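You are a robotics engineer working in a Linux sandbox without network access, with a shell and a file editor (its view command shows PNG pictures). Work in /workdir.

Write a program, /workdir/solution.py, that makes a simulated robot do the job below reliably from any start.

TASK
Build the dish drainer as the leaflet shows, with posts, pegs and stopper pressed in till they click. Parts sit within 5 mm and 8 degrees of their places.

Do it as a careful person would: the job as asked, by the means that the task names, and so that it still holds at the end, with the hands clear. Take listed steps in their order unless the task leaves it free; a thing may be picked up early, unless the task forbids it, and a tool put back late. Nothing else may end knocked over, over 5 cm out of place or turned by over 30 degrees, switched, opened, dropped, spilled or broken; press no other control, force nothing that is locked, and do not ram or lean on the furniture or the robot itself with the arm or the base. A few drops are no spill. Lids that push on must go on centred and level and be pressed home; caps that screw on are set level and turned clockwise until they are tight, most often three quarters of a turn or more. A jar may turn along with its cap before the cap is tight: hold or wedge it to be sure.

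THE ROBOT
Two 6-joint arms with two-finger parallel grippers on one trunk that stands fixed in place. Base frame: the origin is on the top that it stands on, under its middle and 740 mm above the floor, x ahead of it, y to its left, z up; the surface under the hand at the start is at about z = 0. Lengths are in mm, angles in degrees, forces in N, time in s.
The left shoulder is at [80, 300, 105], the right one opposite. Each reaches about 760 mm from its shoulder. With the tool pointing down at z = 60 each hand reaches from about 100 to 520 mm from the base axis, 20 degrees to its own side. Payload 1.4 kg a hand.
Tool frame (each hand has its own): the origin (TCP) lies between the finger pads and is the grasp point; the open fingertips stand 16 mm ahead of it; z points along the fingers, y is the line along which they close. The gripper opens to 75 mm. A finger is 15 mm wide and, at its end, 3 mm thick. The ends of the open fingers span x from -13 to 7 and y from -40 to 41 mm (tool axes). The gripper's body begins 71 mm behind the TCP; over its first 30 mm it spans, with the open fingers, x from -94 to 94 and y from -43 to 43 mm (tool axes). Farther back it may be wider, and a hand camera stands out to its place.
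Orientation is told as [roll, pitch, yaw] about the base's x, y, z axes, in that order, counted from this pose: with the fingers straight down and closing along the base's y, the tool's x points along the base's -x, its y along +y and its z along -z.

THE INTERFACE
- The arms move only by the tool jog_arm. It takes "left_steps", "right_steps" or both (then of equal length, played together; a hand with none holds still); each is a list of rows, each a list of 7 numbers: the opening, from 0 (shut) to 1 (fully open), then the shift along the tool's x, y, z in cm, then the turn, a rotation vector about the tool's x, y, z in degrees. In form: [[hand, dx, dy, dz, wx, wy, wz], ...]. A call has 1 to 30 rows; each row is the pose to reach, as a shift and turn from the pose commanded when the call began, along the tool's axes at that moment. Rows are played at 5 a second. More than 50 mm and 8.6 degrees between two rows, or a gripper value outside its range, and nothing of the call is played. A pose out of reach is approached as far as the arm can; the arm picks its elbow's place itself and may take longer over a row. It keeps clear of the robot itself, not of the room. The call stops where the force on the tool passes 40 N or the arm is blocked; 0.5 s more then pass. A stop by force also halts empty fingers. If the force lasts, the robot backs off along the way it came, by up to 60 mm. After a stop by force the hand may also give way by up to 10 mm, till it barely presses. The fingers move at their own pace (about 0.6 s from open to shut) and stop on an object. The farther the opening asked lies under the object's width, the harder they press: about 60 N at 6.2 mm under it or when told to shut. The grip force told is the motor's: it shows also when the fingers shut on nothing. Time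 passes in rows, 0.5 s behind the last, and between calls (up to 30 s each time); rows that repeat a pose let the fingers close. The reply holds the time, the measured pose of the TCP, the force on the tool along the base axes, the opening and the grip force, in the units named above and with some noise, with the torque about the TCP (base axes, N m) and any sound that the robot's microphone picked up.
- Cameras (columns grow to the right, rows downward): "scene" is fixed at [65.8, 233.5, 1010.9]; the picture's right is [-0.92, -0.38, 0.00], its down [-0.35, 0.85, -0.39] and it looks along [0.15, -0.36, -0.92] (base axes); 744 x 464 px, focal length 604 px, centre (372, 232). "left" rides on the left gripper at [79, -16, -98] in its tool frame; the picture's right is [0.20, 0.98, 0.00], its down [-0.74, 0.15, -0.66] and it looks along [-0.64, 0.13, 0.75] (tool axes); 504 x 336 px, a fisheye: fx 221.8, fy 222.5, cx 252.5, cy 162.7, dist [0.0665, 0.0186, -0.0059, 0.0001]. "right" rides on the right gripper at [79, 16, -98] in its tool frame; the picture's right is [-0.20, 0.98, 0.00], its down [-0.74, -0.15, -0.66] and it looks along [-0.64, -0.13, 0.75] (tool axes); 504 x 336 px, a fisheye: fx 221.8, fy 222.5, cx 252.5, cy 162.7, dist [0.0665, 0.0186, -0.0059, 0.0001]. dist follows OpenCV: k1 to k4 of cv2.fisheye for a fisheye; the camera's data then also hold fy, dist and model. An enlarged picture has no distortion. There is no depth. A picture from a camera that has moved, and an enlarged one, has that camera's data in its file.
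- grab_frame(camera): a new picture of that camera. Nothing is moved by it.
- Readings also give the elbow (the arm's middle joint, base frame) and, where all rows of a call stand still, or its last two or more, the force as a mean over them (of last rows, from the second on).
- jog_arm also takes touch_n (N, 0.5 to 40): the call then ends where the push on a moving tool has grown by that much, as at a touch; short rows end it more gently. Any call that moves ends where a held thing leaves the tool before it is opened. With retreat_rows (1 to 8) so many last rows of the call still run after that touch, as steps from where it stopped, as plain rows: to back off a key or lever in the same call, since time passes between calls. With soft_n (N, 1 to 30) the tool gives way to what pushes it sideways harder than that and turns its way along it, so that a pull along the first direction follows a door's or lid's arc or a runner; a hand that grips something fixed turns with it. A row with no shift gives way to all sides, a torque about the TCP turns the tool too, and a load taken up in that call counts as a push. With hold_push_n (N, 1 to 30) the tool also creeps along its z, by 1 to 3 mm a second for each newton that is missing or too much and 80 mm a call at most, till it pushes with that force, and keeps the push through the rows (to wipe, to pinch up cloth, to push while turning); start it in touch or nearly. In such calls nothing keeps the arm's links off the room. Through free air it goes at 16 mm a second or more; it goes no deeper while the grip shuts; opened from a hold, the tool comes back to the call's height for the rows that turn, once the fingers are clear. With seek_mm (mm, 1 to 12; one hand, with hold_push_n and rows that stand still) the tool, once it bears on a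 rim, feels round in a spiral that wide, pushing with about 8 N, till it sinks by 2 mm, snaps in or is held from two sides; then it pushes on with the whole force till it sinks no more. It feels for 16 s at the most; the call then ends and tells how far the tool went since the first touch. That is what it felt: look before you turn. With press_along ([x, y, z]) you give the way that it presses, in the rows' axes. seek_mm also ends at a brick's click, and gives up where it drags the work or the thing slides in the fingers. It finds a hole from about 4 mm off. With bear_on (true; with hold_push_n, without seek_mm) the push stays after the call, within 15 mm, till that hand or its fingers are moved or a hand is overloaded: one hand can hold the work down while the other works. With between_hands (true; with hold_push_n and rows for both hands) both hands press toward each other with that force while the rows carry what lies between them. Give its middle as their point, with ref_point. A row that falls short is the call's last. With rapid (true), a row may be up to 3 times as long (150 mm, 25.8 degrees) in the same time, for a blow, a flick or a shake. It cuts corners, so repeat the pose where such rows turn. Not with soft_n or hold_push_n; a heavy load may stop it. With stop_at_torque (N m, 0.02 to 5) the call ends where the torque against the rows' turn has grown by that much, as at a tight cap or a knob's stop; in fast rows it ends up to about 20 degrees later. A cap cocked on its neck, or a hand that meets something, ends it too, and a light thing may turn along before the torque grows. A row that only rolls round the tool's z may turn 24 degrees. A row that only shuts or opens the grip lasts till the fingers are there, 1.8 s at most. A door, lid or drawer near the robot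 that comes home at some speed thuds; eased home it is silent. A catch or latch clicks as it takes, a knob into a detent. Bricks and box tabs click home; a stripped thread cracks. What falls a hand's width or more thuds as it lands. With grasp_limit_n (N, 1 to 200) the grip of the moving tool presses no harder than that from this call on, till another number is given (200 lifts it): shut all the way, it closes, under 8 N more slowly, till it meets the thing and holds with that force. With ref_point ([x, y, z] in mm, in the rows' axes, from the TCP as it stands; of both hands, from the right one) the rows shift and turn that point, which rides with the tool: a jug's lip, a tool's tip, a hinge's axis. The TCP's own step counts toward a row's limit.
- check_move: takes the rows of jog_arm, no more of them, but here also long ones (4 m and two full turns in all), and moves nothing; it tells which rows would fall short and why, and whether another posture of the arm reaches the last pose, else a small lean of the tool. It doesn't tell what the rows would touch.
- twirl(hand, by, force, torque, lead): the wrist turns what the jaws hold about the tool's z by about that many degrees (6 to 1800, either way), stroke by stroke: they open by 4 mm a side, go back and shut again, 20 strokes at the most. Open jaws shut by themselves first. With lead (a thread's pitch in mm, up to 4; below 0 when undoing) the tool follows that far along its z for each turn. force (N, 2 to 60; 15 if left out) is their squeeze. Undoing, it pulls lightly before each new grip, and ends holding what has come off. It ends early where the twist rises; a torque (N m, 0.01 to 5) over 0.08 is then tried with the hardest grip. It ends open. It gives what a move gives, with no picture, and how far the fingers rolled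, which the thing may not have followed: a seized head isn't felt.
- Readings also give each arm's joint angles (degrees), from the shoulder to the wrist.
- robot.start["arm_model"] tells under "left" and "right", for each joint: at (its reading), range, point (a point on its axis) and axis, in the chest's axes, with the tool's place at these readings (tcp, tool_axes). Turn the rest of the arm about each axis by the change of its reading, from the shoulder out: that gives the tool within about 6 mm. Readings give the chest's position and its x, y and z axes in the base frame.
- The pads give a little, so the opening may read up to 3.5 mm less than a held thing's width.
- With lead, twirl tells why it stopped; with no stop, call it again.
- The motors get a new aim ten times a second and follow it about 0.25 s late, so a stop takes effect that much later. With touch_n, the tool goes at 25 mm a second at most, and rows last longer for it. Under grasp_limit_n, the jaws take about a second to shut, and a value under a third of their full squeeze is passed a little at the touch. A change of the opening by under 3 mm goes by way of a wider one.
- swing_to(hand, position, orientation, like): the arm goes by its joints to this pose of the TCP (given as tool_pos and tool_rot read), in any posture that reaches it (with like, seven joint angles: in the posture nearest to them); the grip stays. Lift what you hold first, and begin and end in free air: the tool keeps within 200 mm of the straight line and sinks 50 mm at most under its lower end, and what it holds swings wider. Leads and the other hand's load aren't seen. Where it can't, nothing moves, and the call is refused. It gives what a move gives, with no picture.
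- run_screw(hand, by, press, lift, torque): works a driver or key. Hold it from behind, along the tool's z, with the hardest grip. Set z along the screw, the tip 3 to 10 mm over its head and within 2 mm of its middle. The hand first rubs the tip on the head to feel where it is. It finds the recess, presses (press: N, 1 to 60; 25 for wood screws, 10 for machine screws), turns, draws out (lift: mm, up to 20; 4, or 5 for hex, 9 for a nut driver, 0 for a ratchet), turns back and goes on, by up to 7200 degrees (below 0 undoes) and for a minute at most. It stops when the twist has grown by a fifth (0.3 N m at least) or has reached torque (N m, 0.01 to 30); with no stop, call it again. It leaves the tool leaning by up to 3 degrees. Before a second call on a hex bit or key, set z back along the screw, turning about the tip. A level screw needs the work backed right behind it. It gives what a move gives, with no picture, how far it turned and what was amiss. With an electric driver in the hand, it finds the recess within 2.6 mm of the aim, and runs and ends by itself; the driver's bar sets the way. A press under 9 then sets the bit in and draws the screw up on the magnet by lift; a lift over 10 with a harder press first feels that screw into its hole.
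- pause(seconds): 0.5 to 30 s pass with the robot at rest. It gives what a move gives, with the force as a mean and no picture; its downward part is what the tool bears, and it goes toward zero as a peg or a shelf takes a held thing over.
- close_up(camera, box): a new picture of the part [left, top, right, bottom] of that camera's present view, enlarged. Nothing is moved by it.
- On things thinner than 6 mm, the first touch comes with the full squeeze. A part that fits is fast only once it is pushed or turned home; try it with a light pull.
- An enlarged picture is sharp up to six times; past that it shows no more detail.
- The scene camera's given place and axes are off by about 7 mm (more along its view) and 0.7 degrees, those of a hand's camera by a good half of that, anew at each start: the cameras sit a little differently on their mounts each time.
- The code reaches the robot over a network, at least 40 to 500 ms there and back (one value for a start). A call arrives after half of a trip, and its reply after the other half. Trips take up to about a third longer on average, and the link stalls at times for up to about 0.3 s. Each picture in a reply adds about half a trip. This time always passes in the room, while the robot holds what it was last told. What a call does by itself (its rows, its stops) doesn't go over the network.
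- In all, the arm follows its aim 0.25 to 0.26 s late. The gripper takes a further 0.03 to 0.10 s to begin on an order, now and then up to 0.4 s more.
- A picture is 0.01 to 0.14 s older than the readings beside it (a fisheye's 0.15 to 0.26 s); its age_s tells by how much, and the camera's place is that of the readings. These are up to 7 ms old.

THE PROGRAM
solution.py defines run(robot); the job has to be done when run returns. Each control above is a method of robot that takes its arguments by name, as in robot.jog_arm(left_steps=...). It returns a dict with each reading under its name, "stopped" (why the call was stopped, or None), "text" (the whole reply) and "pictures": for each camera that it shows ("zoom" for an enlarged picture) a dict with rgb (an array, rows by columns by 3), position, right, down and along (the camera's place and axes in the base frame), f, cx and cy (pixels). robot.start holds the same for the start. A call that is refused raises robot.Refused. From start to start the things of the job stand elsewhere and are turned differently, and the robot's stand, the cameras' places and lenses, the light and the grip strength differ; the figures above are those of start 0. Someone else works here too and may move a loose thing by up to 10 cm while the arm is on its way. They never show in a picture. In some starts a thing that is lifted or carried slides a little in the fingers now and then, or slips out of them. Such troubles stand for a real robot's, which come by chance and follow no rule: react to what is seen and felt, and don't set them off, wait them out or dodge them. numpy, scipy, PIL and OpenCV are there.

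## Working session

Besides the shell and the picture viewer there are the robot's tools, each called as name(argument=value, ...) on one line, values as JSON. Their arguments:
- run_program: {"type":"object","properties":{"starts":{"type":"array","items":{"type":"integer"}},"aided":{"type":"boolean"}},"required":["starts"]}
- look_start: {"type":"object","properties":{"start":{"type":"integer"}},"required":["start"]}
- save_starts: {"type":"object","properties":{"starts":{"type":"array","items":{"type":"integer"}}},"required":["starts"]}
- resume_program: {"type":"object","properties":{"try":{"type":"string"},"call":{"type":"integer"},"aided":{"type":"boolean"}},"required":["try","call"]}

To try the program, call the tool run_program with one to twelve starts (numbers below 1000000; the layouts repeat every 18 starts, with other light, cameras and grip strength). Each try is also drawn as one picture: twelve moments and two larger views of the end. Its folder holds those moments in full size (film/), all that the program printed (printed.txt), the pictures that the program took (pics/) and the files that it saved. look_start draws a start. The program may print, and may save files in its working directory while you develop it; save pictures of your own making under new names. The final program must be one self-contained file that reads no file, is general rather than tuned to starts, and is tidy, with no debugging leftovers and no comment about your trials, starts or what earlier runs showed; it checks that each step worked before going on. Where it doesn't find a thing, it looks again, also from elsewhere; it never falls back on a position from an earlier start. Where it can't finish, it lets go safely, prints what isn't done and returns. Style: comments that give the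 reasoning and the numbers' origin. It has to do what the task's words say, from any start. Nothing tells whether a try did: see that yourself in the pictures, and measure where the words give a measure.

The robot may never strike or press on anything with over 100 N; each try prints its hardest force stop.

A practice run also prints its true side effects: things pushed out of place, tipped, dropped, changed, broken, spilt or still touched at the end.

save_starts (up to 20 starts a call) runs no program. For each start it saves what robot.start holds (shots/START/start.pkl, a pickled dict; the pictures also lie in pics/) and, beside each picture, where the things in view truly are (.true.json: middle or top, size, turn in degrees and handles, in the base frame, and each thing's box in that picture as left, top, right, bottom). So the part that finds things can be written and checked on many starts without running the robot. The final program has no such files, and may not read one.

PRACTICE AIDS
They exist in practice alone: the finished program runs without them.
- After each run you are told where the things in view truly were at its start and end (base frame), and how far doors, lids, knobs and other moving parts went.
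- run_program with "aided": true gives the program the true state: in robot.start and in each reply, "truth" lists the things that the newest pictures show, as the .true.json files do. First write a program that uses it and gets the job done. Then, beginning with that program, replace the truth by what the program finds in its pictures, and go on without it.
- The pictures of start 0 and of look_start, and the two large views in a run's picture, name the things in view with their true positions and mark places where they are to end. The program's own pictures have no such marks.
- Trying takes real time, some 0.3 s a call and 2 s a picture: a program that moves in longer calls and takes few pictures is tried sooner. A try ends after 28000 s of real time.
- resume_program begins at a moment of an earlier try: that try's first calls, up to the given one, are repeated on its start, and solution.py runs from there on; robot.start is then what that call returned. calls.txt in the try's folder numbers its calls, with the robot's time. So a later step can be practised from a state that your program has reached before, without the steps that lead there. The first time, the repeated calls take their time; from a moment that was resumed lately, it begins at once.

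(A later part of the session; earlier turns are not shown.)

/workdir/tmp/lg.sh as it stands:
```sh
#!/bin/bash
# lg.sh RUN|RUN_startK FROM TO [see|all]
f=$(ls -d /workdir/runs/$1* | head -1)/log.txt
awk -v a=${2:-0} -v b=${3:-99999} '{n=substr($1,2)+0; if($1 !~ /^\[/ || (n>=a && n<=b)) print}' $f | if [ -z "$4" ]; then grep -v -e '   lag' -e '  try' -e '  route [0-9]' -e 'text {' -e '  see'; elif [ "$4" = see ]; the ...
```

```bash
cd /workdir; cat src/f_find.py; cat tmp/harness.py tmp/m4.py; cat tmp/w9.py tmp/w10.py
```

```text
# ---------------------------------------------------------------- finding things
# A picture is laid flat onto the table, where a thing's footprint is sought by its colour. Each
# such guess then has to pass a fit of the thing's edges.

CELL = 3.0
GRID = np.stack(np.meshgrid(np.arange(-150, 750, CELL), np.arange(-900, 650, CELL), indexing='ij'), -1)
ON_TABLE = spread((40, 40, 0.2), (0.1, 0.1, 20))
LYING = spread((7, 7, 1), (0.7, 0.7, 6))
TUMBLED = spread((7, 7, 8), (9, 9, 8))
APART = spread(0.7, 0.3)  # how far two cameras disagree about a pose
CLOSE = 400.0  # from this near, a picture tells whether a part stands in a hole
LEAST_SHARE = {'leaflet': 0.5, 'rack': 0.45, 'holder': 0.42, 'long rail': 0.75, 'short rail': 0.75}


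def from_above(shot, image, z):
    """The image laid onto the level z; 0 where that level isn't seen, or only at a flat angle."""
    points = np.dstack([GRID, np.full(GRID.shape[:2], float(z))])
    steep = unit(points - shot.pose()[:3, 3])[..., 2] < -0.3
    return look_up(image.astype(np.float32), shot.pixels(points)) * (shot.shows(points) & steep)


def unexplained(world, shot, colour=None):
    """The pixels that neither the robot nor a known thing (of that colour, if one is given) accounts for."""
    mask = shot.blocked.astype(np.uint8)
    back = inv(shot.pose())
    robot = Shape('black', [apply(T, block(h[0] + r, h[1] + r, -h[2] - r, h[2] + r))
                            for T, h, r in FEET['left'] + FEET['right'] + MAST[1:]] + [turned((52, 0), (52, 40))])
    shapes = [(t.shape, t.pose()) for t in world.known() if colour is None or t.shape.colour in (colour, 'paper')]
    shapes += [(SHAPES['jar'], flat(x, y)) for x, y, _ in world.jars]
    for shape, T in shapes + [(robot, np.eye(4))]:
        for _, _, uv in silhouettes(shot.view, shape, back @ T):
            cv2.fillPoly(mask, [uv], 1, shift=4)
            cv2.polylines(mask, [uv], True, 1, 3, shift=4)
    return mask == 0


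def colour_from_above(world, shot, colour, z, free):
    top = from_above(shot, shot.view.colour(colour) * free, z) * (GRID[..., 1] < world.left_edge())
    if colour == 'white':  # the table may shine as brightly, so only brighter than its surroundings counts
        light = from_above(shot, shot.view.img.min(-1), z)
        around = cv2.medianBlur(np.clip(light * 100, 0, 255).astype(np.uint8), 27) / 100
        top *= soft(light / np.maximum(around, 0.4), 1.05, 1.3)
    return top.astype(np.float32)


def footprints(top, shape, rest=np.eye(4), most=3, span=180):
    """Poses at which the shape, resting so and seen from above, fills with the score in `top` and its border doesn't."""
    corners = [apply(rest, piece)[:, :2] for piece in shape.pieces]
    reach = int(max(np.linalg.norm(c, axis=1).max() for c in corners)) + 14
    plan = np.zeros((2 * reach + 1, 2 * reach + 1), np.uint8)  # 1 mm a pixel
    for c in corners:
        cv2.fillPoly(plan, [cv2.convexHull(np.round(c + reach).astype(np.int32))], 1)
    outside = cv2.distanceTransform(1 - plan, cv2.DIST_L2, 3) - cv2.distanceTransform(plan, cv2.DIST_L2, 3)
    n = int(reach / CELL)
    cells = np.stack(np.meshgrid(*[np.arange(-n, n + 1) * CELL] * 2, indexing='ij'), -1)
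    best, best_yaw = np.zeros(top.shape, np.float32), np.zeros(top.shape)
    # From one turn to the next, the far ends move by a third of the shape's thickness.
    for yaw in np.arange(0, span, np.clip(math.degrees(-0.65 * outside.min() / reach), 2, 6)):
        out = look_up(outside, cells @ rz(yaw)[:2, :2] + reach)
        inner, border = soft(out, 1, -2), soft(out, 1, 4) * soft(out, 12, 9)
        score = cv2.filter2D(top, -1, (inner / inner.sum() - 0.6 * border / border.sum()).astype(np.float32),
                             borderType=cv2.BORDER_CONSTANT)
        best_yaw[score > best] = yaw
        best = np.maximum(best, score)
    found, box = [], np.abs(np.vstack(corners)).max(0) + [0, 9]
    while len(found) < most and best.max() > 0.25:
        at = np.unravel_index(best.argmax(), best.shape)
        found.append(flat(*GRID[at], best_yaw[at]))
        best[(np.abs((GRID - GRID[at]) @ found[-1][:2, :2]) < box).all(-1)] = 0
    return found


def patches(shot, score, z, least, most):
    """Middles, on the level z, of the patches whose area as seen (mm²) lies between the bounds."""
    count, _, stats, middles = cv2.connectedComponentsWithStats((score > 0.5).astype(np.uint8))
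    found = []
    for k in 1 + np.argsort(-stats[1:, cv2.CC_STAT_AREA])[:60]:
        p = shot.on_level(middles[k], z)
        area = stats[k, cv2.CC_STAT_AREA] * (np.linalg.norm(p - shot.pose()[:3, 3]) / shot.view.f[0]) ** 2
        if least < area < most and -130 < p[0] < 720 and -900 < p[1] < 650:
            found.append(p)
    return found


def standing_poses(world, shot, kind, free):
    """Where this picture suggests a thing of that kind, standing on the table as it was laid out."""
    view, shape = shot.view, SHAPES[kind]
    if kind == 'leaflet':  # it stands behind the tray
        return [flat(world.tray.pose()[0, 3] + 135, world.tray.pose()[1, 3] + y) for y in (-120, -40, 40, 120)]
    if kind == 'cup':
        return [flat(p[0], p[1], yaw) for p in patches(shot, view.colour('pink') * free, 45, 900, 16000)[:2]
                for yaw in range(0, 180, 30)]
    if kind == 'stopper':
        return [flat(p[0], p[1]) for p in patches(shot, view.colour('black') * free, 22, 170, 1000)
                if world.right_edge() + 5 < p[1] < world.left_edge()][:8]
    if kind in RAILS:
        return footprints(colour_from_above(world, shot, 'white', RAIL, free), shape)
    if kind == 'rack':  # the hoops cut the wood into stripes
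        top = cv2.morphologyEx(colour_from_above(world, shot, 'wood', 25, free), cv2.MORPH_CLOSE, np.ones((7, 7), np.uint8))
        return [T @ flat(x, 0) for T in footprints(top, shape, most=1) for x in (0, -30, 30)]
    if kind in ('tray', 'holder'):
        colours, z = (['teal'], 12) if kind == 'tray' else (['wood', 'yellow', 'purple'], 21)
        top = sum(colour_from_above(world, shot, colour, z, free) for colour in colours)
        return [T @ flat(0, 0, turn) for T in footprints(top, shape, most=2) for turn in (0, 180)]
    return []


def fallen_poses(world, shot, kind, free):
    """Where this picture suggests a part of that kind that has toppled."""
    found = []
    for rest in FALLEN.get(kind, []):
        height = apply(rest, np.vstack(SHAPES[kind].pieces))[:, 2].max()
        top = colour_from_above(world, shot, SHAPES[kind].colour, 0.6 * height, free)
        found += [T @ flat(0, 0, turn) @ rest for T in footprints(top, SHAPES[kind], rest, 2, 360) for turn in (0, 180)]
    return found


def whole(world, shot, thing, T):
    """Whether enough of the thing is in sight at pose T to tell it from look-alikes."""
    if thing.kind in RAILS and T[2, 2] > 0.7:  # rails differ only in length: both holes must show, and white all between
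        hole = TIPS[thing.kind][0, 0]
        points = apply(T, [[(x, 0, RAIL) for x in (-hole, *np.linspace(10 - hole, hole - 10, 40), hole)]])
        light = look_up(shot.view.img.min(-1), shot.pixels(points))[0]
        dips = sorted([light[0] / light[2], light[-1] / light[-3]])  # a far hole is blurred and paler
        return bool(shot.shows(points).all() and dips[0] < 0.8 and dips[1] < 0.9
                    and (np.abs(np.diff(np.log(light[1:-1] + 0.05))) < 0.15).all())
    for part in world.standing_in(thing):  # a row of like parts also fits when it is off by one
        S = inv(shot.pose()) @ T @ part.relative()
        fit = refine(shot.view, Body(part.shape), S, S, spread(0.6, 1.5), (), shot.blocked, (2, 2))
        if fit.share < 0.2 and thing is not world.tray:
            return False
    corners = np.vstack(thing.shape.pieces)
    return shot.shows(apply(T, corners)).mean() > {'leaflet': 0.2, 'tray': 0.45}.get(thing.kind, 0.7)


def search_holes(world, shot, part):
    """A part that was dropped may have fallen into a hole or onto its pins."""
    doubt = IN_HOLE[part.kind] + spread((0, 0, 1.2), 0)  # a plug that hasn't clicked sits higher
    for board, seat in world.free_places(part):
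        there = board.pose() @ seat
        if np.linalg.norm((there - part.last)[:2, 3]) < 50 and gap(there, shot.pose())[0] < CLOSE:
            part.put(board, seat, doubt)
            fit = world.match(shot, part)
            log('  try hole', part.kind, there[:3, 3], round(fit.share, 2), fit.count)  # dbg
            if fit.share > 0.62 and fit.count >= 15:
                world.accept(shot, part, fit)
                part.home = board is world.tray and part.kind not in PLUGGED
                return True
            part.parent, part.local = None, None
    return False


def supposed(world, shot, thing, T, cov):
    """The fit of a thing that is supposed to be near pose T."""
    thing.put(None, T, 0 * cov)
    fit = world.match(shot, thing, along=world.standing_in(thing), cov=cov)
    there = shot.pose() @ fit.T
    if any(t is not thing and t.known and gap(t.pose(), there)[0] < 15 for t in world.all(thing.kind)):
        return Fit(fit.T)  # that is its twin
    return fit


def search(world, shot, thing):
    """Looks for a thing as it was laid out. A likely one that isn't in plain view is noted as a hint."""
    kind, best = thing.kind, None
    doubt = spread((30, 50, 3), (0.7, 1, 2)) if kind == 'leaflet' else spread((7, 7, 4), (0.7, 0.7, 6))
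    for T in standing_poses(world, shot, kind, unexplained(world, shot)):
        fit = supposed(world, shot, thing, T, doubt)
        there, merit = shot.pose() @ fit.T, fit.count * fit.share ** 2
        if fit.share > 0.4: log('  try', kind, T[:3, 3], '->', there[:3, 3], round(yaw_of(there)), round(fit.share, 2), fit.count)  # dbg
        if fit.share <= LEAST_SHARE.get(kind, 0.6) or fit.count < 9:
            continue
        if not whole(world, shot, thing, there):
            thing.hint = max(thing.hint, (merit, thing.middle(there)), key=lambda hint: hint[0])
        elif best is None or merit > best[0]:  # it stays flat on the table, whatever the camera's error makes of it
            best = merit, fit, flat(*there[:2, 3], yaw_of(there))
            if fit.share > 0.85 and kind not in ('cup', 'leaflet'):
                break
    thing.local = None
    if best is not None:
        thing.put(None, best[2], ON_TABLE)
        if kind != 'leaflet':  # only an obstacle, and not measured well enough to correct a camera
            world.accept(shot, thing, best[1])
    return thing.known


def rests(world, part, T):
    """Whether the part at pose T touches something and sinks into nothing."""
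    balls = carried(T, part_balls(part.kind))
    solids = FEET['left'] + FEET['right'] + [s for t in world.known() if t is not part for s in placed(t.kind, t.pose())]
    return -4.5 < min((balls[:, 2] - balls[:, 3]).min(), solid_gaps(balls, solids).min()) < 7


def cross_check(world, part, T, cov, shots):
    """Refines a supposed pose by each picture in turn. Returns it, its covariance, and how each picture fits it."""
    for shot in shots:
        fit = supposed(world, shot, part, T, cov + APART)
        if fit.shows():
            T, cov = shot.pose() @ fit.T, np.linalg.inv(np.linalg.inv(cov + APART) + fit.info)
    return T, cov, [supposed(world, shot, part, T, APART) for shot in shots]


def search_stray(world, shot, part):
    """Looks for a part that may lie in any way. One picture leaves that open, so two from different sides have to agree."""
    if search_holes(world, shot, part):
        return True
    kind, eye, free = part.kind, shot.pose()[:3, 3], unexplained(world, shot, part.shape.colour)
    poses = standing_poses(world, shot, kind, free) + fallen_poses(world, shot, kind, free)
    # It may lie on the table, which is likeliest, or on other things, or be about where it was.
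    leads = [(T, level(LYING, T), 1.0) for T in poses] + [(part.last, level(TUMBLED, part.last), 0.85)]
    leads += [(pose((eye - T[:3, 3]) * 14 / eye[2]) @ T, level(TUMBLED, T), 0.85) for T in poses]
    shares = [fit.share * fit.shows(0.55) for fit in (supposed(world, shot, part, T, cov) for T, cov, _ in leads)]
    fresh = [leads[k] for k in np.argsort([-s * lead[2] for s, lead in zip(shares, leads)])[:6] if shares[k]]
    shots, rated = [shot] + part.shots[:2], []
    for guess, doubt, favour in part.leads + fresh:
        T, cov, fits = cross_check(world, part, guess, doubt, shots)
        seen = [(s, fit) for s, fit in zip(shots, fits) if fit.total >= 10]
        if favour == 1:  # it stays on the table, whatever the cameras' errors make of it
            T = flat(*T[:2, 3], yaw_of(T @ inv(guess)), guess[2, 3]) @ pose(R=guess[:3, :3])
        if seen and rests(world, part, T) and not any(fit.denies() for fit in fits):
            sides = np.array([unit(s.pose()[:3, 3] - T[:3, 3]) for s, fit in seen if fit.shows(0.6)]).reshape(-1, 3)
            sure = (sides @ sides.T < 0.95).any() and any(whole(world, s, part, T) for s, _ in seen)
            rated.append((favour * np.mean([fit.share for _, fit in seen]) + 0.15 * sure, sure, cov, (T, doubt, favour)))
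        log('  lead', kind, T[:3, 3], T[:3, 2], favour, [(round(fit.share, 2), fit.total) for fit in fits], rests(world, part, T), rated and rated[-1][3][0] is T and rated[-1][:2])  # dbg
    rated.sort(key=lambda option: -option[0])
    part.local, part.leads = None, [lead for merit, _, _, lead in rated[:3] if merit > 0.5]
    if part.leads:
        merit, sure, cov, (T, _, _) = rated[0]
        part.shots, part.hint = [shot.frozen()] + part.shots, (merit, part.middle(T))
        if sure:
            part.put(None, T, cov + 2 * APART)
            part.shots, part.leads = [], []
    return part.known


def find_jars(world, shot):
    """The neighbouring kit's jars, by their blue lids."""
    for p in patches(shot, shot.view.colour('blue') * ~shot.blocked, JAR_LID, 1300, 6000):
        if p[0] < 600 and unit(p - shot.pose()[:3, 3])[2] < -0.5:
            world.jar_rays = world.rays_to([jar for jar in world.jars if np.linalg.norm(jar - p) > 50] + [p])


def find_wall(world, shot):
    """The table ends at a wall on the right, about along x. The wall is yellower than the table."""
    img = shot.view.img
    seen = from_above(shot, unexplained(world, shot) & (np.ptp(img, axis=-1) < 0.25 * img.max(-1)), 0) > 0.99
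    warmth = from_above(shot, (img[..., 1] - img[..., 2]) / (img[..., 1] + 0.05), 0)
    rows = (GRID[:, 0, 0] > -60) & (GRID[:, 0, 0] < 600)
    x, y = GRID[rows, 0, 0] - 300, GRID[0, 3:-3, 1]
    both = (seen[:, :-6] & seen[:, 6:])[rows] & (y < BASES['right'][1] - 110)
    if world.jars:  # they stand in for the wall's foot where that is hidden
        expected = np.median(world.jars, 0)[1] - BENCH
        world.wall_rays = world.rays_to([(100, expected + 5, 0), (500, expected + 5, 0)])
        both &= np.abs(y - expected) < 45
    steps = np.clip(warmth[:, :-6] - warmth[:, 6:], -0.05, 0.05)[rows] * both
    best = 0.02 if world.jars else 0.012  # a weaker step may be the table's own mottling
    for slope in np.linspace(-0.04, 0.04, 9):
        columns = np.clip(np.arange(len(y)) + np.round(slope * x / CELL).astype(int)[:, None], 0, len(y) - 1)
        step = np.take_along_axis(steps, columns, 1).sum(0) / (np.take_along_axis(both, columns, 1).sum(0) + 30)
        step *= 1 - 25 * slope ** 2  # a short piece of wall tells little about its direction
        if step.max() > best:
            best = step.max()
            middle = y[(np.abs(y - y[step.argmax()]) < 20) & (step > 0.7 * best)].mean()
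            world.wall_rays = world.rays_to([(300 + d, middle + slope * d, 0) for d in (-200, 200)])
    log('  wall', world.wall, best, world.jars)  # dbg


# ---- development harness (not in the final program)
import pickle, sys, types, os, time, io
np.set_printoptions(precision=2, suppress=True, linewidth=220)
_mod = types.ModuleType('sol'); sys.modules['sol'] = _mod
for _k, _v in list(globals().items()):
    if isinstance(_v, type) and _v.__module__ == __name__: _v.__module__ = 'sol'; setattr(_mod, _k, _v)
LOG = []; N = dict(calls=0, shots=0, t0=time.time(), f=None)
def log(*a):
    if N['f'] is None: N['f'] = open('log.txt', 'w')
    print('[%d %.0f]' % (N['calls'], time.time() - N['t0']), *a, file=N['f'], flush=True)
class P(pickle.Pickler):
    def persistent_id(self, o):
        if isinstance(o, Spy): return 'robot'
        if isinstance(o, Shape):
            for k, v in SHAPES.items():
                if v is o: return k
class U(pickle.Unpickler):
    robot = None
    def persistent_load(self, k): return U.robot if k == 'robot' else SHAPES[k]
def dump(o, path):
    with open(path, 'wb') as f: P(f).dump(o)
def undump(path): return U(open(path, 'rb')).load()
class Spy:
    def __init__(s, robot): s.r = robot; s.start = robot.start; s.Refused = robot.Refused; s.rec = []
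    def __getattr__(s, k):
        f = getattr(s.r, k)
        def g(**a):
            if time.time() - N['t0'] > LIMIT: raise RuntimeError('harness time limit')
            N['calls'] += 1; t = time.time(); r = f(**a)
            s.rec.append((N['calls'], k, a, {x: y for x, y in r.items() if x != 'pictures'}, time.time() - t))
            if k == 'jog_arm' and (len(a) > 1 or r['stopped']): log('  text', {x: y for x, y in a.items() if 'steps' not in x}, '|', brief(r['text']))
            return r
        return g
def brief(text):
    return ' / '.join(l for l in text.split('\n') if not l.startswith(('left_', 'right_', 'chest', 't:', 'left joints', 'right joints')))[:600]
def keep(job, shot, pic):
    N['shots'] += 1; shot.no = N['calls']; os.makedirs('st', exist_ok=True)
    b = job.world.belief; full = b.P; b.P = full.astype(np.float32)
    small = {**pic, 'rgb': cv2.imencode('.jpg', np.asarray(pic['rgb']), [1, 98, cv2.IMWRITE_JPEG_SAMPLING_FACTOR, cv2.IMWRITE_JPEG_SAMPLING_FACTOR_444])[1]}
    if KEEP: dump((job.world, shot.name, small, shot.view.gain, shot.aim), 'st/shot%04d.pkl' % N['calls'])
    b.P = full
def show(job, shot):
    if KEEP: cv2.imwrite('st/fit%04d.jpg' % shot.no, draw(job.world, shot, 2)[..., ::-1], [1, 70])
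def mark(job, name):
    os.makedirs('st', exist_ok=True); log('MARK', name); dump(job, 'st/job%04d.pkl' % N['calls'])
def overlay(view,body,T,others=(),blocked=None,s=2,img=None,col=None):
    X,tan,kind=edge_points(view,body,T,others,blocked)
    if img is None: img=cv2.resize(view.rgb,None,fx=s,fy=s,interpolation=cv2.INTER_CUBIC)
    if len(X)==0: return img
    uv,n=edge_pixels(view,T,X,tan); off,p=find_edges(view,uv,n,kind,2)
    for a,o,pp in zip(uv,off,p):
        c=col or ((0,255,0) if abs(o)<0.9 and pp>0.03 else (255,0,0))
        cv2.circle(img,tuple(np.round(((a+0.5)*s-0.5)*16).astype(int)),12,c,-1,cv2.LINE_AA,4)
    return img
def draw(world,shot,s=1):
    im=cv2.resize(np.ascontiguousarray(shot.view.rgb),None,fx=s,fy=s,interpolation=cv2.INTER_CUBIC); back=inv(shot.pose())
    for t in world.known():
        T=back@t.pose()
        if T[2,3]>10: overlay(shot.view,Body(t.shape),T,world.hiding(shot,T,extent(t.shape),[t]),shot.blocked,s,im)
    for j in world.jars:
        cv2.polylines(im,[(shot.pixels(ring(28,j[2],at=j[:2]))*s).astype(np.int32)],True,(255,255,0))
    if world.wall: cv2.polylines(im,[(shot.pixels(np.linspace(2*world.wall[0]-world.wall[1],1.5*world.wall[1]-.5*world.wall[0],20))*s).astype(np.int32)],False,(255,255,0))
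    return im
KEEP = True; LIMIT = 7500
whole_job = run
def run(robot):
    spy = Spy(robot); U.robot = spy
    try: main(spy)
    except Exception:
        import traceback; log(traceback.format_exc()); print(traceback.format_exc()[-600:])
    finally: pickle.dump(spy.rec, open('rec.pkl', 'wb'))
# development only: opens the fingers in mid-travel now and then, to practise the recovery
ODDS = {'stopper': 0.35, 'hoop': 0.15, 'post': 0.25, 'peg': 0.3, 'cup': 0.3, 'long rail': 0.2, 'short rail': 0.2}
_travel, _play = Hand.travel, Hand.play
def travel(self, goal, rest=4):
    part = self.arm.held
    if part and not getattr(part, 'injected', False):
        part.injected = True
        if N['rng'].random() < ODDS[part.kind]: N['drop'] = N['rng'].uniform(0.15, 1.0)
    try: return _travel(self, goal, rest)
    finally: N['drop'] = None
def play(self, poses, **options):
    if N.get('drop') and len(poses) > 4:
        k = max(int(N['drop'] * (len(poses) - 3)), 1); N['drop'] = None
        _play(self, poses[:k])
        log('INJECT', self.arm.held.kind, self.arm.held.pose()[:3, 3])
        w = min(self.grasp.width + 30, 75) / 75
        self.call('jog_arm', **{self.name + '_steps': [[w] + [0] * 6] * 4})
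        self.call('jog_arm', **{self.name + '_steps': [[0] * 7] * 4})
        self.anchor(); self.check_load()
        return 'injected'
    return _play(self, poses, **options)
Hand.travel, Hand.play = travel, play
LIMIT = 6600
def main(robot):
    N['rng'] = np.random.default_rng(int(np.asarray(robot.start['pictures']['scene']['rgb']).sum()) % 100000)
    whole_job(robot)
import glob,re,sys,collections
pat=sys.argv[1] if len(sys.argv)>1 else '02[2-4]_*'
tot=collections.Counter(); bad=collections.defaultdict(list)
for d in sorted(glob.glob('/workdir/runs/'+pat)):
    kind=None
    for l in open(d+'/log.txt'):
        m=re.search(r'PLAN (\w+( rail)?) ',l)
        if m: kind=m.group(1)
        m=re.search(r'\]  in (\[\[.*\]\]) (\[.*\]) (True|False)',l)
        if m:
            tot[kind]+=1
            if m.group(3)=='False': bad[kind].append((d[-6:].split('t')[-1],l.split()[0][1:],m.group(1),m.group(2)))
for k in tot:
    print(k,tot[k],len(bad[k]))
    for b in bad[k]: print('    ',*b)
import glob,re,sys,collections,json
import numpy as np
pat=sys.argv[1] if len(sys.argv)>1 else '02[2-4]_*'
want=sys.argv[2] if len(sys.argv)>2 else 'cup'
for d in sorted(glob.glob('/workdir/runs/'+pat)):
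    kind=None; tips=None; pushed=[]
    for l in open(d+'/log.txt'):
        m=re.search(r'PLAN (\w+( rail)?) (\w+) (\S+) (\[.*?\]) (\[.*?\])',l)
        if m: kind=m.group(1); plan=m.groups()[2:]
        m=re.search(r'\]  tips (\[\[.*\]\]) (\S+)',l)
        if m: tips=(m.group(1),m.group(2)); pushed=[]
        m=re.search(r'\]  pushed (\[\[.*\]\]) (\[.*\])',l)
        if m: pushed.append(m.group(1)+m.group(2))
        m=re.search(r'\]  in (\[\[.*\]\]) (\[.*\]) (True|False)',l)
        if m and kind==want:
            t=np.array(json.loads(tips[0])); e=np.array(json.loads(m.group(1)))
            mid=t.mean(0)
            yaw=np.degrees(np.cross([20,24],(t[0]-t[1])[:2]/2)/(20**2+24**2))
            p=np.array(json.loads(pushed[0].split(']]')[0]+']]')) if pushed else e
            print(d[-2:],l.split()[0][1:],plan[0][0],plan[2].replace(' ',''),plan[3].replace('  ',' '),'| mid',np.round(mid[:2],1),'yaw %.1f'%yaw,'dbt',tips[1],'| p',np.round(p.mean(0),1),'| end',np.round(e.mean(0),1),m.group(2).replace('  ',' '),m.group(3))
```

```bash
cd /workdir; python3 tmp/w9.py '025_*' | tail -30;  python3 tmp/w10.py '025_*' cup | tail -60
```

```text
stopper 11 0
hoop 72 10
     110 164 [[0.3, 1.0, 26.8], [0.1, 1.0, 26.2]] [-2.8 -1.3  7.1]
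     110 176 [[0.8, 4.9, 26.5], [0.7, 5.0, 22.2]] [5.  1.4 5.2]
     110 185 [[1.4, 4.2, 26.3], [1.1, 4.3, 21.7]] [3.8 3.2 5.2]
     110 196 [[1.6, 4.4, 26.1], [1.6, 4.5, 21.5]] [3.7 2.2 5.6]
     110 210 [[-0.0, 0.8, 25.5], [-0.0, 0.8, 24.9]] [-1.1 -1.3  7.9]
     110 220 [[2.4, 2.5, 23.3], [2.3, 2.8, 16.8]] [ 3.9 -0.7 10.6]
     110 231 [[1.8, 1.6, 28.1], [1.8, 1.7, 24.4]] [2.2 0.  7.3]
     110 244 [[0.9, -4.0, 22.1], [1.3, -4.0, 22.9]] [-1.9 -0.2 12. ]
     111 143 [[-1.7, 7.2, 18.0], [-1.8, 7.2, 16.7]] [ 1.1 -1.1  3.2]
     111 158 [[-1.7, -2.8, 17.2], [-1.5, -2.8, 17.9]] [ 0.9 -1.5  7.4]
post 45 1
     108 202 [[4.6, -0.1, 15.2]] [-0.4 -0.5  7. ]
peg 20 2
     107 362 [[0.2, 0.0, 9.6]] [-0.5  0.4  4.9]
     111 469 [[12.2, -1.3, 20.8]] [-0.5 -0.6 15.5]
cup 21 7
     101 632 [[-1.9, -2.2, 12.6], [-1.7, -2.3, 13.0]] [ 3.8 -1.3  3.8]
     101 649 [[-2.4, 3.5, 12.0], [-2.5, 3.6, 11.6]] [ 2.3 -0.4  5.4]
     103 372 [[6.8, -0.1, 12.2], [6.7, 0.0, 10.8]] [-4.1 -0.2  3. ]
     107 398 [[-2.2, 0.6, 12.2], [-2.3, 0.7, 12.2]] [-3.2  0.6  2.9]
     108 430 [[-0.9, 2.3, 5.9], [-1.1, 2.5, 5.4]] [-2.7 -1.4 11.2]
     108 442 [[-3.5, 3.9, 11.3], [-3.8, 4.1, 11.0]] [-3.2  0.3  2.8]
     108 469 [[0.3, -1.3, 11.6], [-0.5, -0.7, 11.3]] [ 2.7 -0.2  8.4]
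long rail 12 3
     103 593 [[-2.9, 0.2, 21.2], [-2.8, 3.1, 27.9]] [2.3 4.8 6.2]
     103 612 [[-2.7, 1.2, 28.1], [-2.7, 2.0, 30.2]] [-4.1 -0.7 -0.4]
     110 588 [[-0.8, -2.8, 30.3], [-0.5, 0.5, 17.4]] [4.2 0.8 2.5]
short rail 6 0
00 433 r [0.25.579.] [ 0.41 0.  -0.91] | mid [ 0.  -0.2] yaw -0.1 dbt 0.64 | p [-0.4  0.6  0.6] | end [-0.4  0.6  0.6] [-2.2 -0.8 6.4] True
00 477 l [0.-25.579.] [ 0.57 0.  -0.82] | mid [-0.2  0.4] yaw -0.1 dbt 0.55 | p [ 1.   0.4 -1.4] | end [ 1.   0.4 -1.4] [ 3. -2.2 8. ] True
01 632 r [0.0.74.] [ 0.21 0.  -0.98] | mid [-1.8 -2.2] yaw 0.2 dbt 0.74 | p [-1.8 -2.2 12.8] | end [-1.8 -2.2 12.8] [ 3.8 -1.3 3.8] False
01 649 r [0.0.74.] [ 0.21 0.  -0.98] | mid [-1. -1.] yaw 0.1 dbt 0.52 | p [-1.2 -1.6 11.8] | end [-2.4  3.6 11.8] [ 2.3 -0.4 5.4] False
01 663 r [0.0.74.] [ 0.21 0.  -0.98] | mid [-0.4 -0.2] yaw -0.1 dbt 0.51 | p [-0.4  0.   0.2] | end [-0.4  0.   0.2] [-0.2 0.1 5.7] True
02 453 r [0.25.579.] [ 0.21 0.  -0.98] | mid [-0.8 -0.4] yaw -0.1 dbt 0.6 | p [-1.1  0.6 -0.2] | end [-1.1  0.6 -0.2] [ 1.3 1.1 10.7] True
03 372 r [0.0.74.] [ 0.57 0.  -0.82] | mid [-1.  -1.7] yaw 0.0 dbt 0.75 | p [ 2.4 -3.9 11.5] | end [ 6.8 -0.  11.5] [-4.1 -0.2 3. ] False
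03 388 r [0.0.74.] [ 0.57 0.  -0.82] | mid [-1.  1.] yaw -0.2 dbt 0.56 | p [ 1.4 -0.6  1.3] | end [ 1.4 -0.6  1.3] [-3.8 0.7 0.1] True
03 568 r [21.5-0.79.] [ 0.  0.21 -0.98] | mid [-1.2 -0.6] yaw -0.1 dbt 0.57 | p [-0.6  0.   7.2] | end [ 0.4  1.1 -0.6] [-0.7 -1.3 3.9] True
06 369 r [21.5-0.79.] [ 0.  0.41 -0.91] | mid [-1.  -1.6] yaw -0.1 dbt 0.58 | p [-0.2  0.   0.4] | end [-0.2  0.   0.4] [0.1 0.1 0.6] True
07 398 r [0.0.74.] [ 0.21 0.  -0.98] | mid [-1.6 -2.3] yaw -0.1 dbt 0.72 | p [-1.2 -1.9 12.5] | end [-2.2  0.6 12.2] [-3.2 0.6 2.9] False
07 407 r [0.0.74.] [ 0.21 0.  -0.98] | mid [ 0.2 -0.6] yaw 0.0 dbt 0.55 | p [ 0.8  0.2 -0. ] | end [ 0.8  0.2 -0. ] [ 3. -1.8 12. ] True
07 449 r [21.5-0.79.] [ 0.  0.21 -0.98] | mid [-0.6 -0.3] yaw 0.1 dbt 0.56 | p [-0.4 -0.6  7.8] | end [ 0.3  0.  -0.1] [-0.1 -0.2 4.7] True
08 430 r [21.5-0.79.] [ 0.  0.21 -0.98] | mid [ 0.4 -0.4] yaw 0.2 dbt 0.56 | p [ 0.2 -1.  10.5] | end [-1.   2.4  5.6] [-2.7 -1.4 11.2] False
08 442 r [21.5-0.79.] [ 0.  0.21 -0.98] | mid [-0.3 -0.6] yaw 0.1 dbt 0.46 | p [ 0.  -1.5 11.1] | end [-3.6  4.  11.2] [-3.2 0.3 2.8] False
08 450 r [21.5-0.79.] [ 0.  0.21 -0.98] | mid [ 0.  -0.2] yaw 0.1 dbt 0.45 | p [ 0.   0.1 -0.2] | end [ 0.   0.1 -0.2] [-1.8 -1.2 6.8] True
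08 469 r [21.5-0.79.] [ 0.  0.21 -0.98] | mid [-0.2  0.1] yaw 0.0 dbt 0.57 | p [ 0.2 -0.8 11.4] | end [-0.1 -1.  11.4] [ 2.7 -0.2 8.4] False
08 478 r [21.5-0.79.] [ 0.  0.21 -0.98] | mid [-0.1 -0.6] yaw 0.0 dbt 0.41 | p [ 0.  -0.8  0.1] | end [ 0.  -0.8  0.1] [ 2.2 0.2 11.1] True
10 527 r [21.5-0.79.] [ 0.  0.41 -0.91] | mid [-0.4 -0.2] yaw 0.1 dbt 0.55 | p [ 0.  -0.2  0.8] | end [ 0.  -0.2  0.8] [-5.  0.3 2.3] True
10 557 r [0.0.74.] [ 0. 0. -1.] | mid [-0.6  0.2] yaw 0.2 dbt 0.62 | p [-0.3 -0.5 11.9] | end [ 1.8 -0.4  0.6] [-0.4 -0.5 3.2] True
11 618 r [21.5-0.79.] [ 0.  0.21 -0.98] | mid [0.3 0. ] yaw -0.2 dbt 0.57 | p [ 0.8 -2.   0.4] | end [ 0.8 -2.   0.4] [-1.1 -1.8 6.7] True/workdir/tmp/w10.py:18: DeprecationWarning: Arrays of 2-dimensional vectors are deprecated. Use arrays of 3-dimensional vectors instead. (deprecated in NumPy 2.0)
  yaw=np.degrees(np.cross([20,24],(t[0]-t[1])[:2]/2)/(20**2+24**2))
```

```bash
cd /workdir; grep -n -B1 -e ' rubbed' -e ' sought' runs/025_start1*/log.txt | grep -v '  text' | grep -e rubbed -e sought | cut -c1-200; echo; grep -h -e '  text' runs/025_start10[1378]/log.txt | grep -e seek | cut -c1-400 | head -30
```

```text
runs/025_start101/log.txt:1330:[648 2801]  rubbed [[-2.1, 3.3, 12.7], [-2.2, 3.4, 12.1]] [-2.   0.7  1.8] False
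runs/025_start101/log.txt:1332:[649 2815]  rubbed [[-2.4, 3.5, 12.0], [-2.5, 3.6, 11.6]] [ 2.3 -0.4  5.4] False
runs/025_start103/log.txt:779:[371 1753]  rubbed [[6.8, 0.1, 12.3], [6.7, 0.1, 10.8]] [-4.1 -1.1  1.9] False
runs/025_start103/log.txt:781:[372 1767]  rubbed [[6.8, -0.1, 12.2], [6.7, 0.0, 10.8]] [-4.1 -0.2  3. ] False
runs/025_start103/log.txt:1165:[568 2538]  sought [[0.5, 1.0, -0.3], [0.2, 1.2, -0.9]] [-0.7 -1.3  3.9] True
runs/025_start107/log.txt:810:[397 1833]  rubbed [[-1.9, 0.4, 12.4], [-2.1, 0.6, 12.4]] [-1.   0.3  3.8] False
runs/025_start107/log.txt:812:[398 1851]  rubbed [[-2.2, 0.6, 12.2], [-2.3, 0.7, 12.2]] [-3.2  0.6  2.9] False
runs/025_start107/log.txt:907:[449 2064]  sought [[0.4, 0.0, 0.2], [0.2, 0.1, -0.4]] [-0.1 -0.2  4.7] True
runs/025_start108/log.txt:823:[427 1931]  rubbed [[-1.2, 2.2, 7.0], [-1.4, 2.4, 6.6]] [-0.1 -1.1  4.8] False
runs/025_start108/log.txt:825:[428 1948]  rubbed [[-1.2, 2.3, 7.0], [-1.4, 2.5, 6.6]] [-0.6 -0.9  4.7] False
runs/025_start108/log.txt:849:[441 2017]  rubbed [[-2.5, 3.6, 11.2], [-2.8, 3.8, 10.9]] [-3.7 -1.1  3.8] False
runs/025_start108/log.txt:851:[442 2031]  rubbed [[-3.5, 3.9, 11.3], [-3.8, 4.1, 11.0]] [-3.2  0.3  2.8] False
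runs/025_start108/log.txt:905:[468 2179]  sought [[0.1, -1.1, 11.7], [-0.2, -0.9, 11.5]] [2.9 1.6 7.7] False
runs/025_start108/log.txt:907:[469 2222]  sought [[0.3, -1.3, 11.6], [-0.5, -0.7, 11.3]] [ 2.7 -0.2  8.4] False
runs/025_start110/log.txt:471:[176 828]  sought [[0.8, 4.9, 26.5], [0.7, 5.0, 22.2]] [5.  1.4 5.2] False
runs/025_start110/log.txt:495:[185 904]  sought [[1.4, 4.2, 26.3], [1.1, 4.3, 21.7]] [3.8 3.2 5.2] False
runs/025_start110/log.txt:523:[196 973]  sought [[1.6, 4.4, 26.1], [1.6, 4.5, 21.5]] [3.7 2.2 5.6] False
runs/025_start110/log.txt:566:[220 1088]  sought [[2.4, 2.5, 23.3], [2.3, 2.8, 16.8]] [ 3.9 -0.7 10.6] False
runs/025_start110/log.txt:595:[231 1161]  sought [[1.8, 1.6, 28.1], [1.8, 1.7, 24.4]] [2.2 0.  7.3] False
runs/025_start110/log.txt:1216:[557 2466]  sought [[1.8, -0.5, 0.6], [1.7, -0.4, 0.7]] [-0.4 -0.5  3.2] True

[568 2538]   text {'hold_push_n': 6, 'press_along': [0.2053705126262793, -0.019556620533239984, 0.9784888814580053], 'seek_mm': 2} | the right tool went since the first touch: [1.0, 0.6, -7.2] / stopped in row 10 (right hand): it sank and bears again, or is held from two sides; the commanded pose is now the measured one
[449 2064]   text {'hold_push_n': 6, 'press_along': [0.1692159822931903, 0.025356328952500364, 0.9852527634666158], 'seek_mm': 2} | the right tool went since the first touch: [0.2, 0.0, -8.0] / stopped in row 10 (right hand): it sank and bears again, or is held from two sides; the commanded pose is now the measured one
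[468 2179]   text {'hold_push_n': 6, 'press_along': [0.19462181296449943, -0.032994976185066124, 0.9803232535571919], 'seek_mm': 2} | the right tool went since the first touch: [-0.1, -0.2, 0.0]
[469 2222]   text {'hold_push_n': 6, 'press_along': [0.19444620791049314, -0.032961046783900834, 0.9803592411071254], 'seek_mm': 2} | the right tool went since the first touch: [-0.2, -0.2, 0.0]
```

```bash
cd /workdir; for s in 102 103 107; do echo == $s; grep -e MARK -e TROUBLE -e INJECT -e LOST runs/025_start$s/log.txt | grep -v 'MARK trouble' | cut -c1-110 | awk '{k=$3" "$4" "$5" "$6" "$7" "$8; if(k==p){n++} else {if(n>0) print "   (x" n " more)"; n=0; print}; p=k}' | head -60; done
```

```text
== 102
[38 197] MARK done 0 stopper
[57 320] MARK done 1 hoop
[76 420] MARK done 2 hoop
[95 518] MARK done 3 hoop
[114 598] MARK done 4 hoop
[135 679] MARK done 5 hoop
[143 717] INJECT hoop [436.05  21.55  79.26]
[146 723] TROUBLE the hoop slipped out of the fingers
[203 991] MARK done 6 hoop
[211 1029] INJECT post [405.08  49.88 114.19]
[214 1037] TROUBLE the post slipped out of the fingers
[267 1294] MARK done 7 post
[283 1364] MARK done 8 post
[299 1441] MARK done 9 post
[308 1479] INJECT post [312.31  34.78  34.68]
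[311 1487] TROUBLE injected
[337 1612] MARK done 10 post
[355 1688] MARK done 11 peg
[365 1737] INJECT peg [ 313.76 -158.01  129.34]
[368 1744] TROUBLE the peg slipped out of the fingers
[410 1954] MARK done 12 peg
[419 1989] INJECT cup [ 318.81 -216.9    42.89]
[422 1995] TROUBLE the cup slipped out of the fingers
[457 2151] MARK done 13 cup
[471 2237] TROUBLE something holds the right arm back
   (x6 more)
[521 2426] MARK done 14 cup
[526 2452] TROUBLE something holds the right arm back
[536 2494] TROUBLE stopped in row 7 (right hand): the force on the tool passed its limit at 47 N (the readings
[544 2532] TROUBLE something holds the right arm back
   (x2 more)
[569 2621] TROUBLE stopped in row 6 (right hand): the force on the tool passed its limit at 47 N (the readings
   (x1 more)
[578 2650] MARK done 15 long rail
[584 2671] TROUBLE stopped in row 7 (right hand): the force on the tool passed its limit at 47 N (the readings
[593 2707] TROUBLE something holds the right arm back
   (x1 more)
[610 2768] TROUBLE stopped in row 7 (right hand): the force on the tool passed its limit at 47 N (the readings
[618 2798] TROUBLE something holds the right arm back
   (x2 more)
[634 2852] MARK done 16 long rail
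[640 2879] TROUBLE stopped in row 7 (right hand): the force on the tool passed its limit at 47 N (the readings
   (x4 more)
[686 3017] TROUBLE stopped in row 6 (right hand): the force on the tool passed its limit at 50 N (the readings
[695 3049] TROUBLE stopped in row 7 (right hand): the force on the tool passed its limit at 48 N (the readings
[695 3049] MARK done 14 cup
[701 3073] TROUBLE stopped in row 7 (right hand): the force on the tool passed its limit at 48 N (the readings
   (x6 more)
[756 3239] MARK done 15 long rail
[762 3257] TROUBLE stopped in row 7 (right hand): the force on the tool passed its limit at 61 N (the readings
   (x4 more)
[808 3371] TROUBLE stopped in row 6 (right hand): the force on the tool passed its limit at 81 N (the readings
[817 3393] TROUBLE stopped in row 7 (right hand): the force on the tool passed its limit at 49 N (the readings
[817 3393] MARK done 16 long rail
== 103
[30 170] MARK done 0 stopper
[52 295] MARK done 1 hoop
[71 383] MARK done 2 hoop
[79 422] INJECT hoop [ 386.23 -270.31  125.56]
[82 429] TROUBLE the hoop slipped out of the fingers
[108 549] TROUBLE the fingers missed the hoop
[162 812] MARK done 3 hoop
[181 896] MARK done 4 hoop
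[189 924] INJECT hoop [ 465.31 -550.92  103.12]
[192 930] TROUBLE the hoop slipped out of the fingers
[240 1144] MARK done 5 hoop
[241 1148] TROUBLE no way to take the hoop
[241 1148] MARK done 6 hoop
[259 1237] MARK done 7 post
[277 1312] MARK done 8 post
[293 1380] MARK done 9 post
[308 1455] MARK done 10 post
[330 1556] MARK done 11 peg
[351 1667] MARK done 12 peg
[392 1847] MARK done 13 cup
[401 1885] INJECT cup [ 320.9  -439.05  139.79]
[404 1890] TROUBLE the cup slipped out of the fingers
[437 2053] TROUBLE no free way for the left arm
   (x5 more)
[458 2101] MARK done 14 cup
[460 2109] TROUBLE no free way for the left arm
   (x6 more)
[479 2156] MARK done 15 long rail
[481 2163] TROUBLE no free way for the left arm
   (x6 more)
[500 2206] MARK done 16 long rail
[536 2389] MARK done 3 hoop
[537 2400] TROUBLE no way to take the hoop
[537 2400] MARK done 6 hoop
[572 2548] MARK done 14 cup
[634 2801] MARK done 15 long rail
[662 2906] MARK done 16 long rail
[671 2940] INJECT short rail [ 435.   -403.89  149.24]
[674 2945] TROUBLE the short rail slipped out of the fingers
[730 3200] TROUBLE not found: short rail
[757 3276] MARK done 17 short rail
[758 3278] TROUBLE no way to take the short rail
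[758 3278] MARK done 18 short rail
== 107
[24 85] INJECT stopper [468.26 -78.83  72.97]
[27 96] TROUBLE the stopper slipped out of the fingers
[79 420] MARK done 0 stopper
[87 458] INJECT hoop [ 368.07 -270.54   82.75]
[90 464] TROUBLE the hoop slipped out of the fingers
[148 729] MARK done 1 hoop
[168 800] MARK done 2 hoop
[185 870] MARK done 3 hoop
[193 906] INJECT hoop [ 362.09 -190.27  105.76]
[196 913] TROUBLE the hoop slipped out of the fingers
[213 959] MARK done 4 hoop
[233 1037] MARK done 5 hoop
[252 1131] MARK done 6 hoop
[272 1209] MARK done 7 post
[290 1305] MARK done 8 post
[309 1380] MARK done 9 post
[327 1463] MARK done 10 post
[345 1549] MARK done 11 peg
[376 1732] MARK done 12 peg
[411 1905] MARK done 13 cup
[416 1924] TROUBLE not where it was: cup
[453 2073] MARK done 14 cup
[461 2114] INJECT long rail [ 397.9  -253.25  123.23]
[464 2122] TROUBLE the long rail slipped out of the fingers
[503 2292] MARK done 15 long rail
[504 2296] TROUBLE no way to take the long rail
[504 2296] MARK done 16 long rail
[508 2313] TROUBLE no way to take the long rail
[508 2313] MARK done 16 long rail
```

```bash
cd /workdir; tmp/lg.sh 025_start102 456 480 see | cut -c1-220; cat runs/025_start102/printed.txt | tail -3; cat runs/025_start103/printed.txt | tail -3;  cat runs/025_start107/printed.txt | tail -3
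```

```text
[457 2150]   see right tray 0.73 149 [ 0.59  0.21  0.12  0.03  0.07 -0.04] [ 373.85 -118.53   -0.45] True
[457 2150]   see right cup 0.67 80 [-0.56  0.04  0.09  0.02  0.37  0.07] [ 392.13 -226.88    4.44] True
[457 2151] MARK done 13 cup
[458 2159] PLAN cup right 35.2 [ 0.  0. 50.] [ 0.97  0.   -0.26] [ 323.76 -214.23   35.84] [ 0.18 -0.98  0.  ] 10 
[459 2164]  near 2.3 13.9
[462 2178]   see right tray 0.78 327 [ 0.07 -0.5  -0.01 -0.33  0.06 -0.09] [ 374.08 -118.62   -0.4 ] True
[462 2178]   see right cup 0.97 93 [-0.51 -0.46  0.99 -0.5  -0.17  0.34] [ 323.49 -215.19   36.31] True
[462 2179]  pre [ 0.37  0.05 -0.5  -0.39 -0.14 -0.58]
[463 2184]  at [ 0.16 -1.26  0.5   0.2   0.19 -0.01] [-0.6 -1.   2. ]
[464 2188]  shut 51.8 [-0.31 -1.31  0.15  0.13 -0.1  -0.11] [-2.3 -0.3  4.2]
[466 2198]   see right cup 0.96 109 [-1.65 -0.39 -0.81 -0.07  1.11 -0.96] [ 325.41 -213.69   62.14] True
[466 2199] SET DOWN True [179.48 180.08  52.06] [-0.71  0.66 -0.24]
[471 2237] TROUBLE something holds the right arm back
[471 2237] MARK trouble
[477 2255]   see right cup 1.0 47 [ 0.05 -0.01 -0.01 -0.01 -0.07 -0.04] [180.11 183.16 151.85] True
[477 2255] SET DOWN True [179.47 180.08  52.07] [-0.71  0.66 -0.24]
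long rail: stopped in row 7 (right hand): the force on the tool passed its limit at 49 N (the readings are from after the stop); the commanded pose is now the measured one
Stopped: stopped in row 7 (right hand): the force on the tool passed its limit at 47 N (the readings are from after the stop); the commanded pose is now the measured one
Not mounted: hoop, cup, long rail, long rail, short rail, short rail
short rail: not found: short rail
short rail: no way to take the short rail
Not mounted: hoop, cup, cup, short rail
long rail: no way to take the long rail
long rail: no way to take the long rail
Not mounted: hoop, hoop, hoop, long rail, short rail, short rail
```

```bash
cd /workdir; tmp/lg.sh 025_start107 504 530 see | cut -c1-200; echo; tmp/lg.sh 025_start103 499 505 see | cut -c1-200;  tmp/lg.sh 025_start103 757 775 see | cut -c1-200; echo; tmp/lg.sh 025_start102 686 695 see | cut -c1-200
```

```text
[504 2294]   review scene long rail 0.0 0
[504 2295]   see scene long rail 0.0 0 [ 0.16 -0.05  0.01 -0.1  -0.06  0.01] [ 438.5  -246.53   22.76] False
[504 2296] TROUBLE no way to take the long rail
[504 2296] MARK trouble
[504 2296] MARK done 16 long rail
[507 2309]   see right tray 0.43 384 [-0.04 -0.34  0.34 -0.06  0.09  0.09] [ 362.41 -254.86   -1.28] False
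[508 2313] TROUBLE no way to take the long rail
[508 2313] MARK trouble
[508 2313] MARK done 16 long rail
[510 2321]   see right tray 0.49 429 [ 0.5  -0.82  0.17 -0.12  0.08  0.11] [ 362.03 -255.42   -1.24] True
[510 2322]   see right long rail 0.89 131 [ 0.01  0.07 -0.05  0.44 -0.   -0.  ] [ 444.65 -256.01   58.72] True
[510 2322]   see right cup 0.81 35 [ 0.17 -0.2   0.04  0.04  0.04 -0.05] [ 326.95 -358.93    3.58] True
[510 2322]   see right cup 0.75 27 [-0.41  0.14  0.08  0.01 -0.07  0.06] [ 394.78 -359.42    3.15] True
[510 2322]   see right hoop 0.43 21 [-0.1   0.04  0.14 -0.01 -0.08 -0.01] [ 362.73 -137.59    6.57] True
[510 2322]   see right hoop 0.0 0 [ 0.  0.  0. -0.  0.  0.] [ 362.16 -272.52    5.8 ] False
[510 2322]   see right hoop 0.22 19 [ 0.09 -0.1  -0.06  0.01  0.04  0.01] [ 362.17 -245.57    5.8 ] False
[510 2322]   see right hoop 0.39 24 [-0.06 -0.07  0.01  0.01 -0.01  0.02] [ 362.24 -218.73    5.86] False
[510 2322]   see right hoop 0.38 13 [ 0.31 -0.03 -0.53  0.01  0.19 -0.09] [ 362.16 -191.66    5.36] False
[510 2322]   see right hoop 0.14 9 [-0.05 -0.08  0.04  0.02  0.01  0.01] [ 362.62 -164.37    6.15] False

[500 2206]   see left cup 0.89 76 [ 0.01  0.06 -0.05  0.01 -0.01  0.01] [301.37 -16.75 242.24] True
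[500 2206] SET DOWN True [ 210.23 -181.77   51.22] [ 0.33 -0.94 -0.  ]
[500 2206]   route blocked [40. 40. 40. 40. 40. 40. 40. 40. 40. 40. 40. 40. 40. 40. 40. 40. 40. 40. 40. 40. 40. 40. 40. 40. 40. 40. 40. 40. 28. 40. 40. 40. 40. -5.]
[500 2206] TROUBLE no free way for the left arm
[500 2206] MARK trouble
[500 2206] MARK done 16 long rail
[503 2220]   see right tray 0.68 562 [-0.22 -0.45 -0.4  -0.03  0.02 -0.12] [ 390.21 -309.46   -0.6 ] True
[503 2220]   see right cup 0.76 60 [-0.61  0.26  0.    0.01  0.07  0.24] [ 435.38 -408.41    4.11] True
[503 2220]   see right hoop 0.89 77 [-0.04  0.03 -0.09  0.02  0.01  0.03] [ 392.58 -326.37    6.52] True
[503 2221]   see right hoop 0.76 66 [ 0.03  0.   -0.05 -0.01  0.02  0.03] [ 389.34 -299.69    6.49] True
[503 2221]   see right hoop 0.03 3 [-0.06  0.03 -0.03  0.   -0.02  0.  ] [ 386.33 -272.78    6.71] False
[503 2221]   see right hoop 0.89 73 [ 0.02  0.02 -0.07 -0.03 -0.05  0.04] [ 383.18 -245.97    6.65] True
[503 2221]   see right hoop 0.65 47 [-0.04  0.14 -0.01 -0.02 -0.06 -0.02] [ 380.4  -219.04    6.82] True
[757 3276]   see right tray 0.52 71 [ 0.91 -0.78  0.06  0.03 -0.01 -0.11] [ 388.1  -311.55   -0.48] True
[757 3276]   see right short rail 0.99 132 [-0.14 -0.05 -0.06 -0.48 -0.18 -0.49] [ 404.17 -453.72   74.25] True
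[757 3276] MARK done 17 short rail
[758 3278] TROUBLE no way to take the short rail
[758 3278] MARK trouble
[758 3278] MARK done 18 short rail
[761 3286]   see right tray 0.68 565 [ 0.49  0.96  0.86  0.22 -0.06 -0.03] [ 388.27 -311.54   -0.46] True
[761 3286]   see right long rail 0.73 115 [-0.03 -0.15  0.16 -0.08 -0.18 -0.11] [ 471.22 -302.71   59.47] True
[761 3286]   see right long rail 0.94 172 [ 0.17 -0.08  0.   -0.06 -0.04  0.05] [ 306.61 -320.49   61.  ] True
[761 3286]   see right short rail 0.0 0 [0. 0. 0. 0. 0. 0.] [ 404.15 -453.77   74.2 ] False
[761 3286]   see right cup 0.24 13 [-0.11 -0.37  0.05  0.02  0.01  0.03] [ 366.31 -418.11    4.5 ] False
[761 3286]   see right cup 0.24 8 [-0.07  0.01  0.01 -0.01 -0.03  0.01] [ 433.08 -410.72    4.31] False
[761 3286]   see right hoop 0.78 52 [-0.07  0.05 -0.01 -0.   -0.04  0.04] [ 390.6  -328.44    6.69] True
[761 3286]   see right hoop 0.66 59 [-0.01  0.07 -0.08  0.01 -0.02  0.02] [ 387.51 -301.76    6.57] True
[761 3286]   see right hoop 0.62 54 [ 0.04 -0.03 -0.21 -0.    0.03  0.01] [ 384.62 -274.77    6.72] True
[761 3286]   see right hoop 0.62 61 [-0.07 -0.03  0.05  0.02 -0.03  0.  ] [ 381.47 -247.97    6.7 ] True
[761 3287]   see right hoop 0.83 68 [ 0.03  0.03 -0.06 -0.01  0.01 -0.  ] [ 378.84 -221.05    6.75] True

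[686 3017] TROUBLE stopped in row 6 (right hand): the force on the tool passed its limit at 50 N (the readings are from after the stop); the commanded pose is now the measured one
[686 3017] MARK trouble
[691 3032]   see right cup 0.89 102 [ 0.    0.01 -0.05 -0.06 -0.02 -0.01] [238.48  30.32 155.82] True
[691 3032] SET DOWN True [239.76  30.8   52.49] [ 0.7   0.68 -0.24]
[693 3042]   see right tray 0.39 235 [-0.46 -0.22  0.96  0.08 -0.25  0.08] [ 373.74 -118.6    -0.38] False
[693 3042]   see right holder 0.71 112 [-0.11 -0.11 -0.33 -0.02  0.01 -0.  ] [392.74 171.28  -0.33] True
[693 3042]   see right short rail 0.88 23 [-0.1   0.12 -0.05  0.01  0.02  0.  ] [400.47 124.37  -0.44] True
[693 3042]   see right short rail 0.76 35 [ 0.02 -0.09  0.15 -0.02  0.01  0.  ] [409.51  87.06  -0.55] True
[694 3047]   text {} | stops so far: 12, the hardest at 79 N / stopped in row 7 (right hand): the force on the tool passed its limit at 48 N (the readings are from after the stop); the commanded pose 
[694 3047]   STOP stops so far: 12, the hardest at 79 N / stopped in row 7 (right hand): the force on the tool passed its limit at 48 N (the readings are from after the stop); the commanded pose is no
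[695 3049] TROUBLE stopped in row 7 (right hand): the force on the tool passed its limit at 48 N (the readings are from after the stop); the commanded pose is now the measured one
[695 3049] MARK trouble
[695 3049] MARK done 14 cup
```

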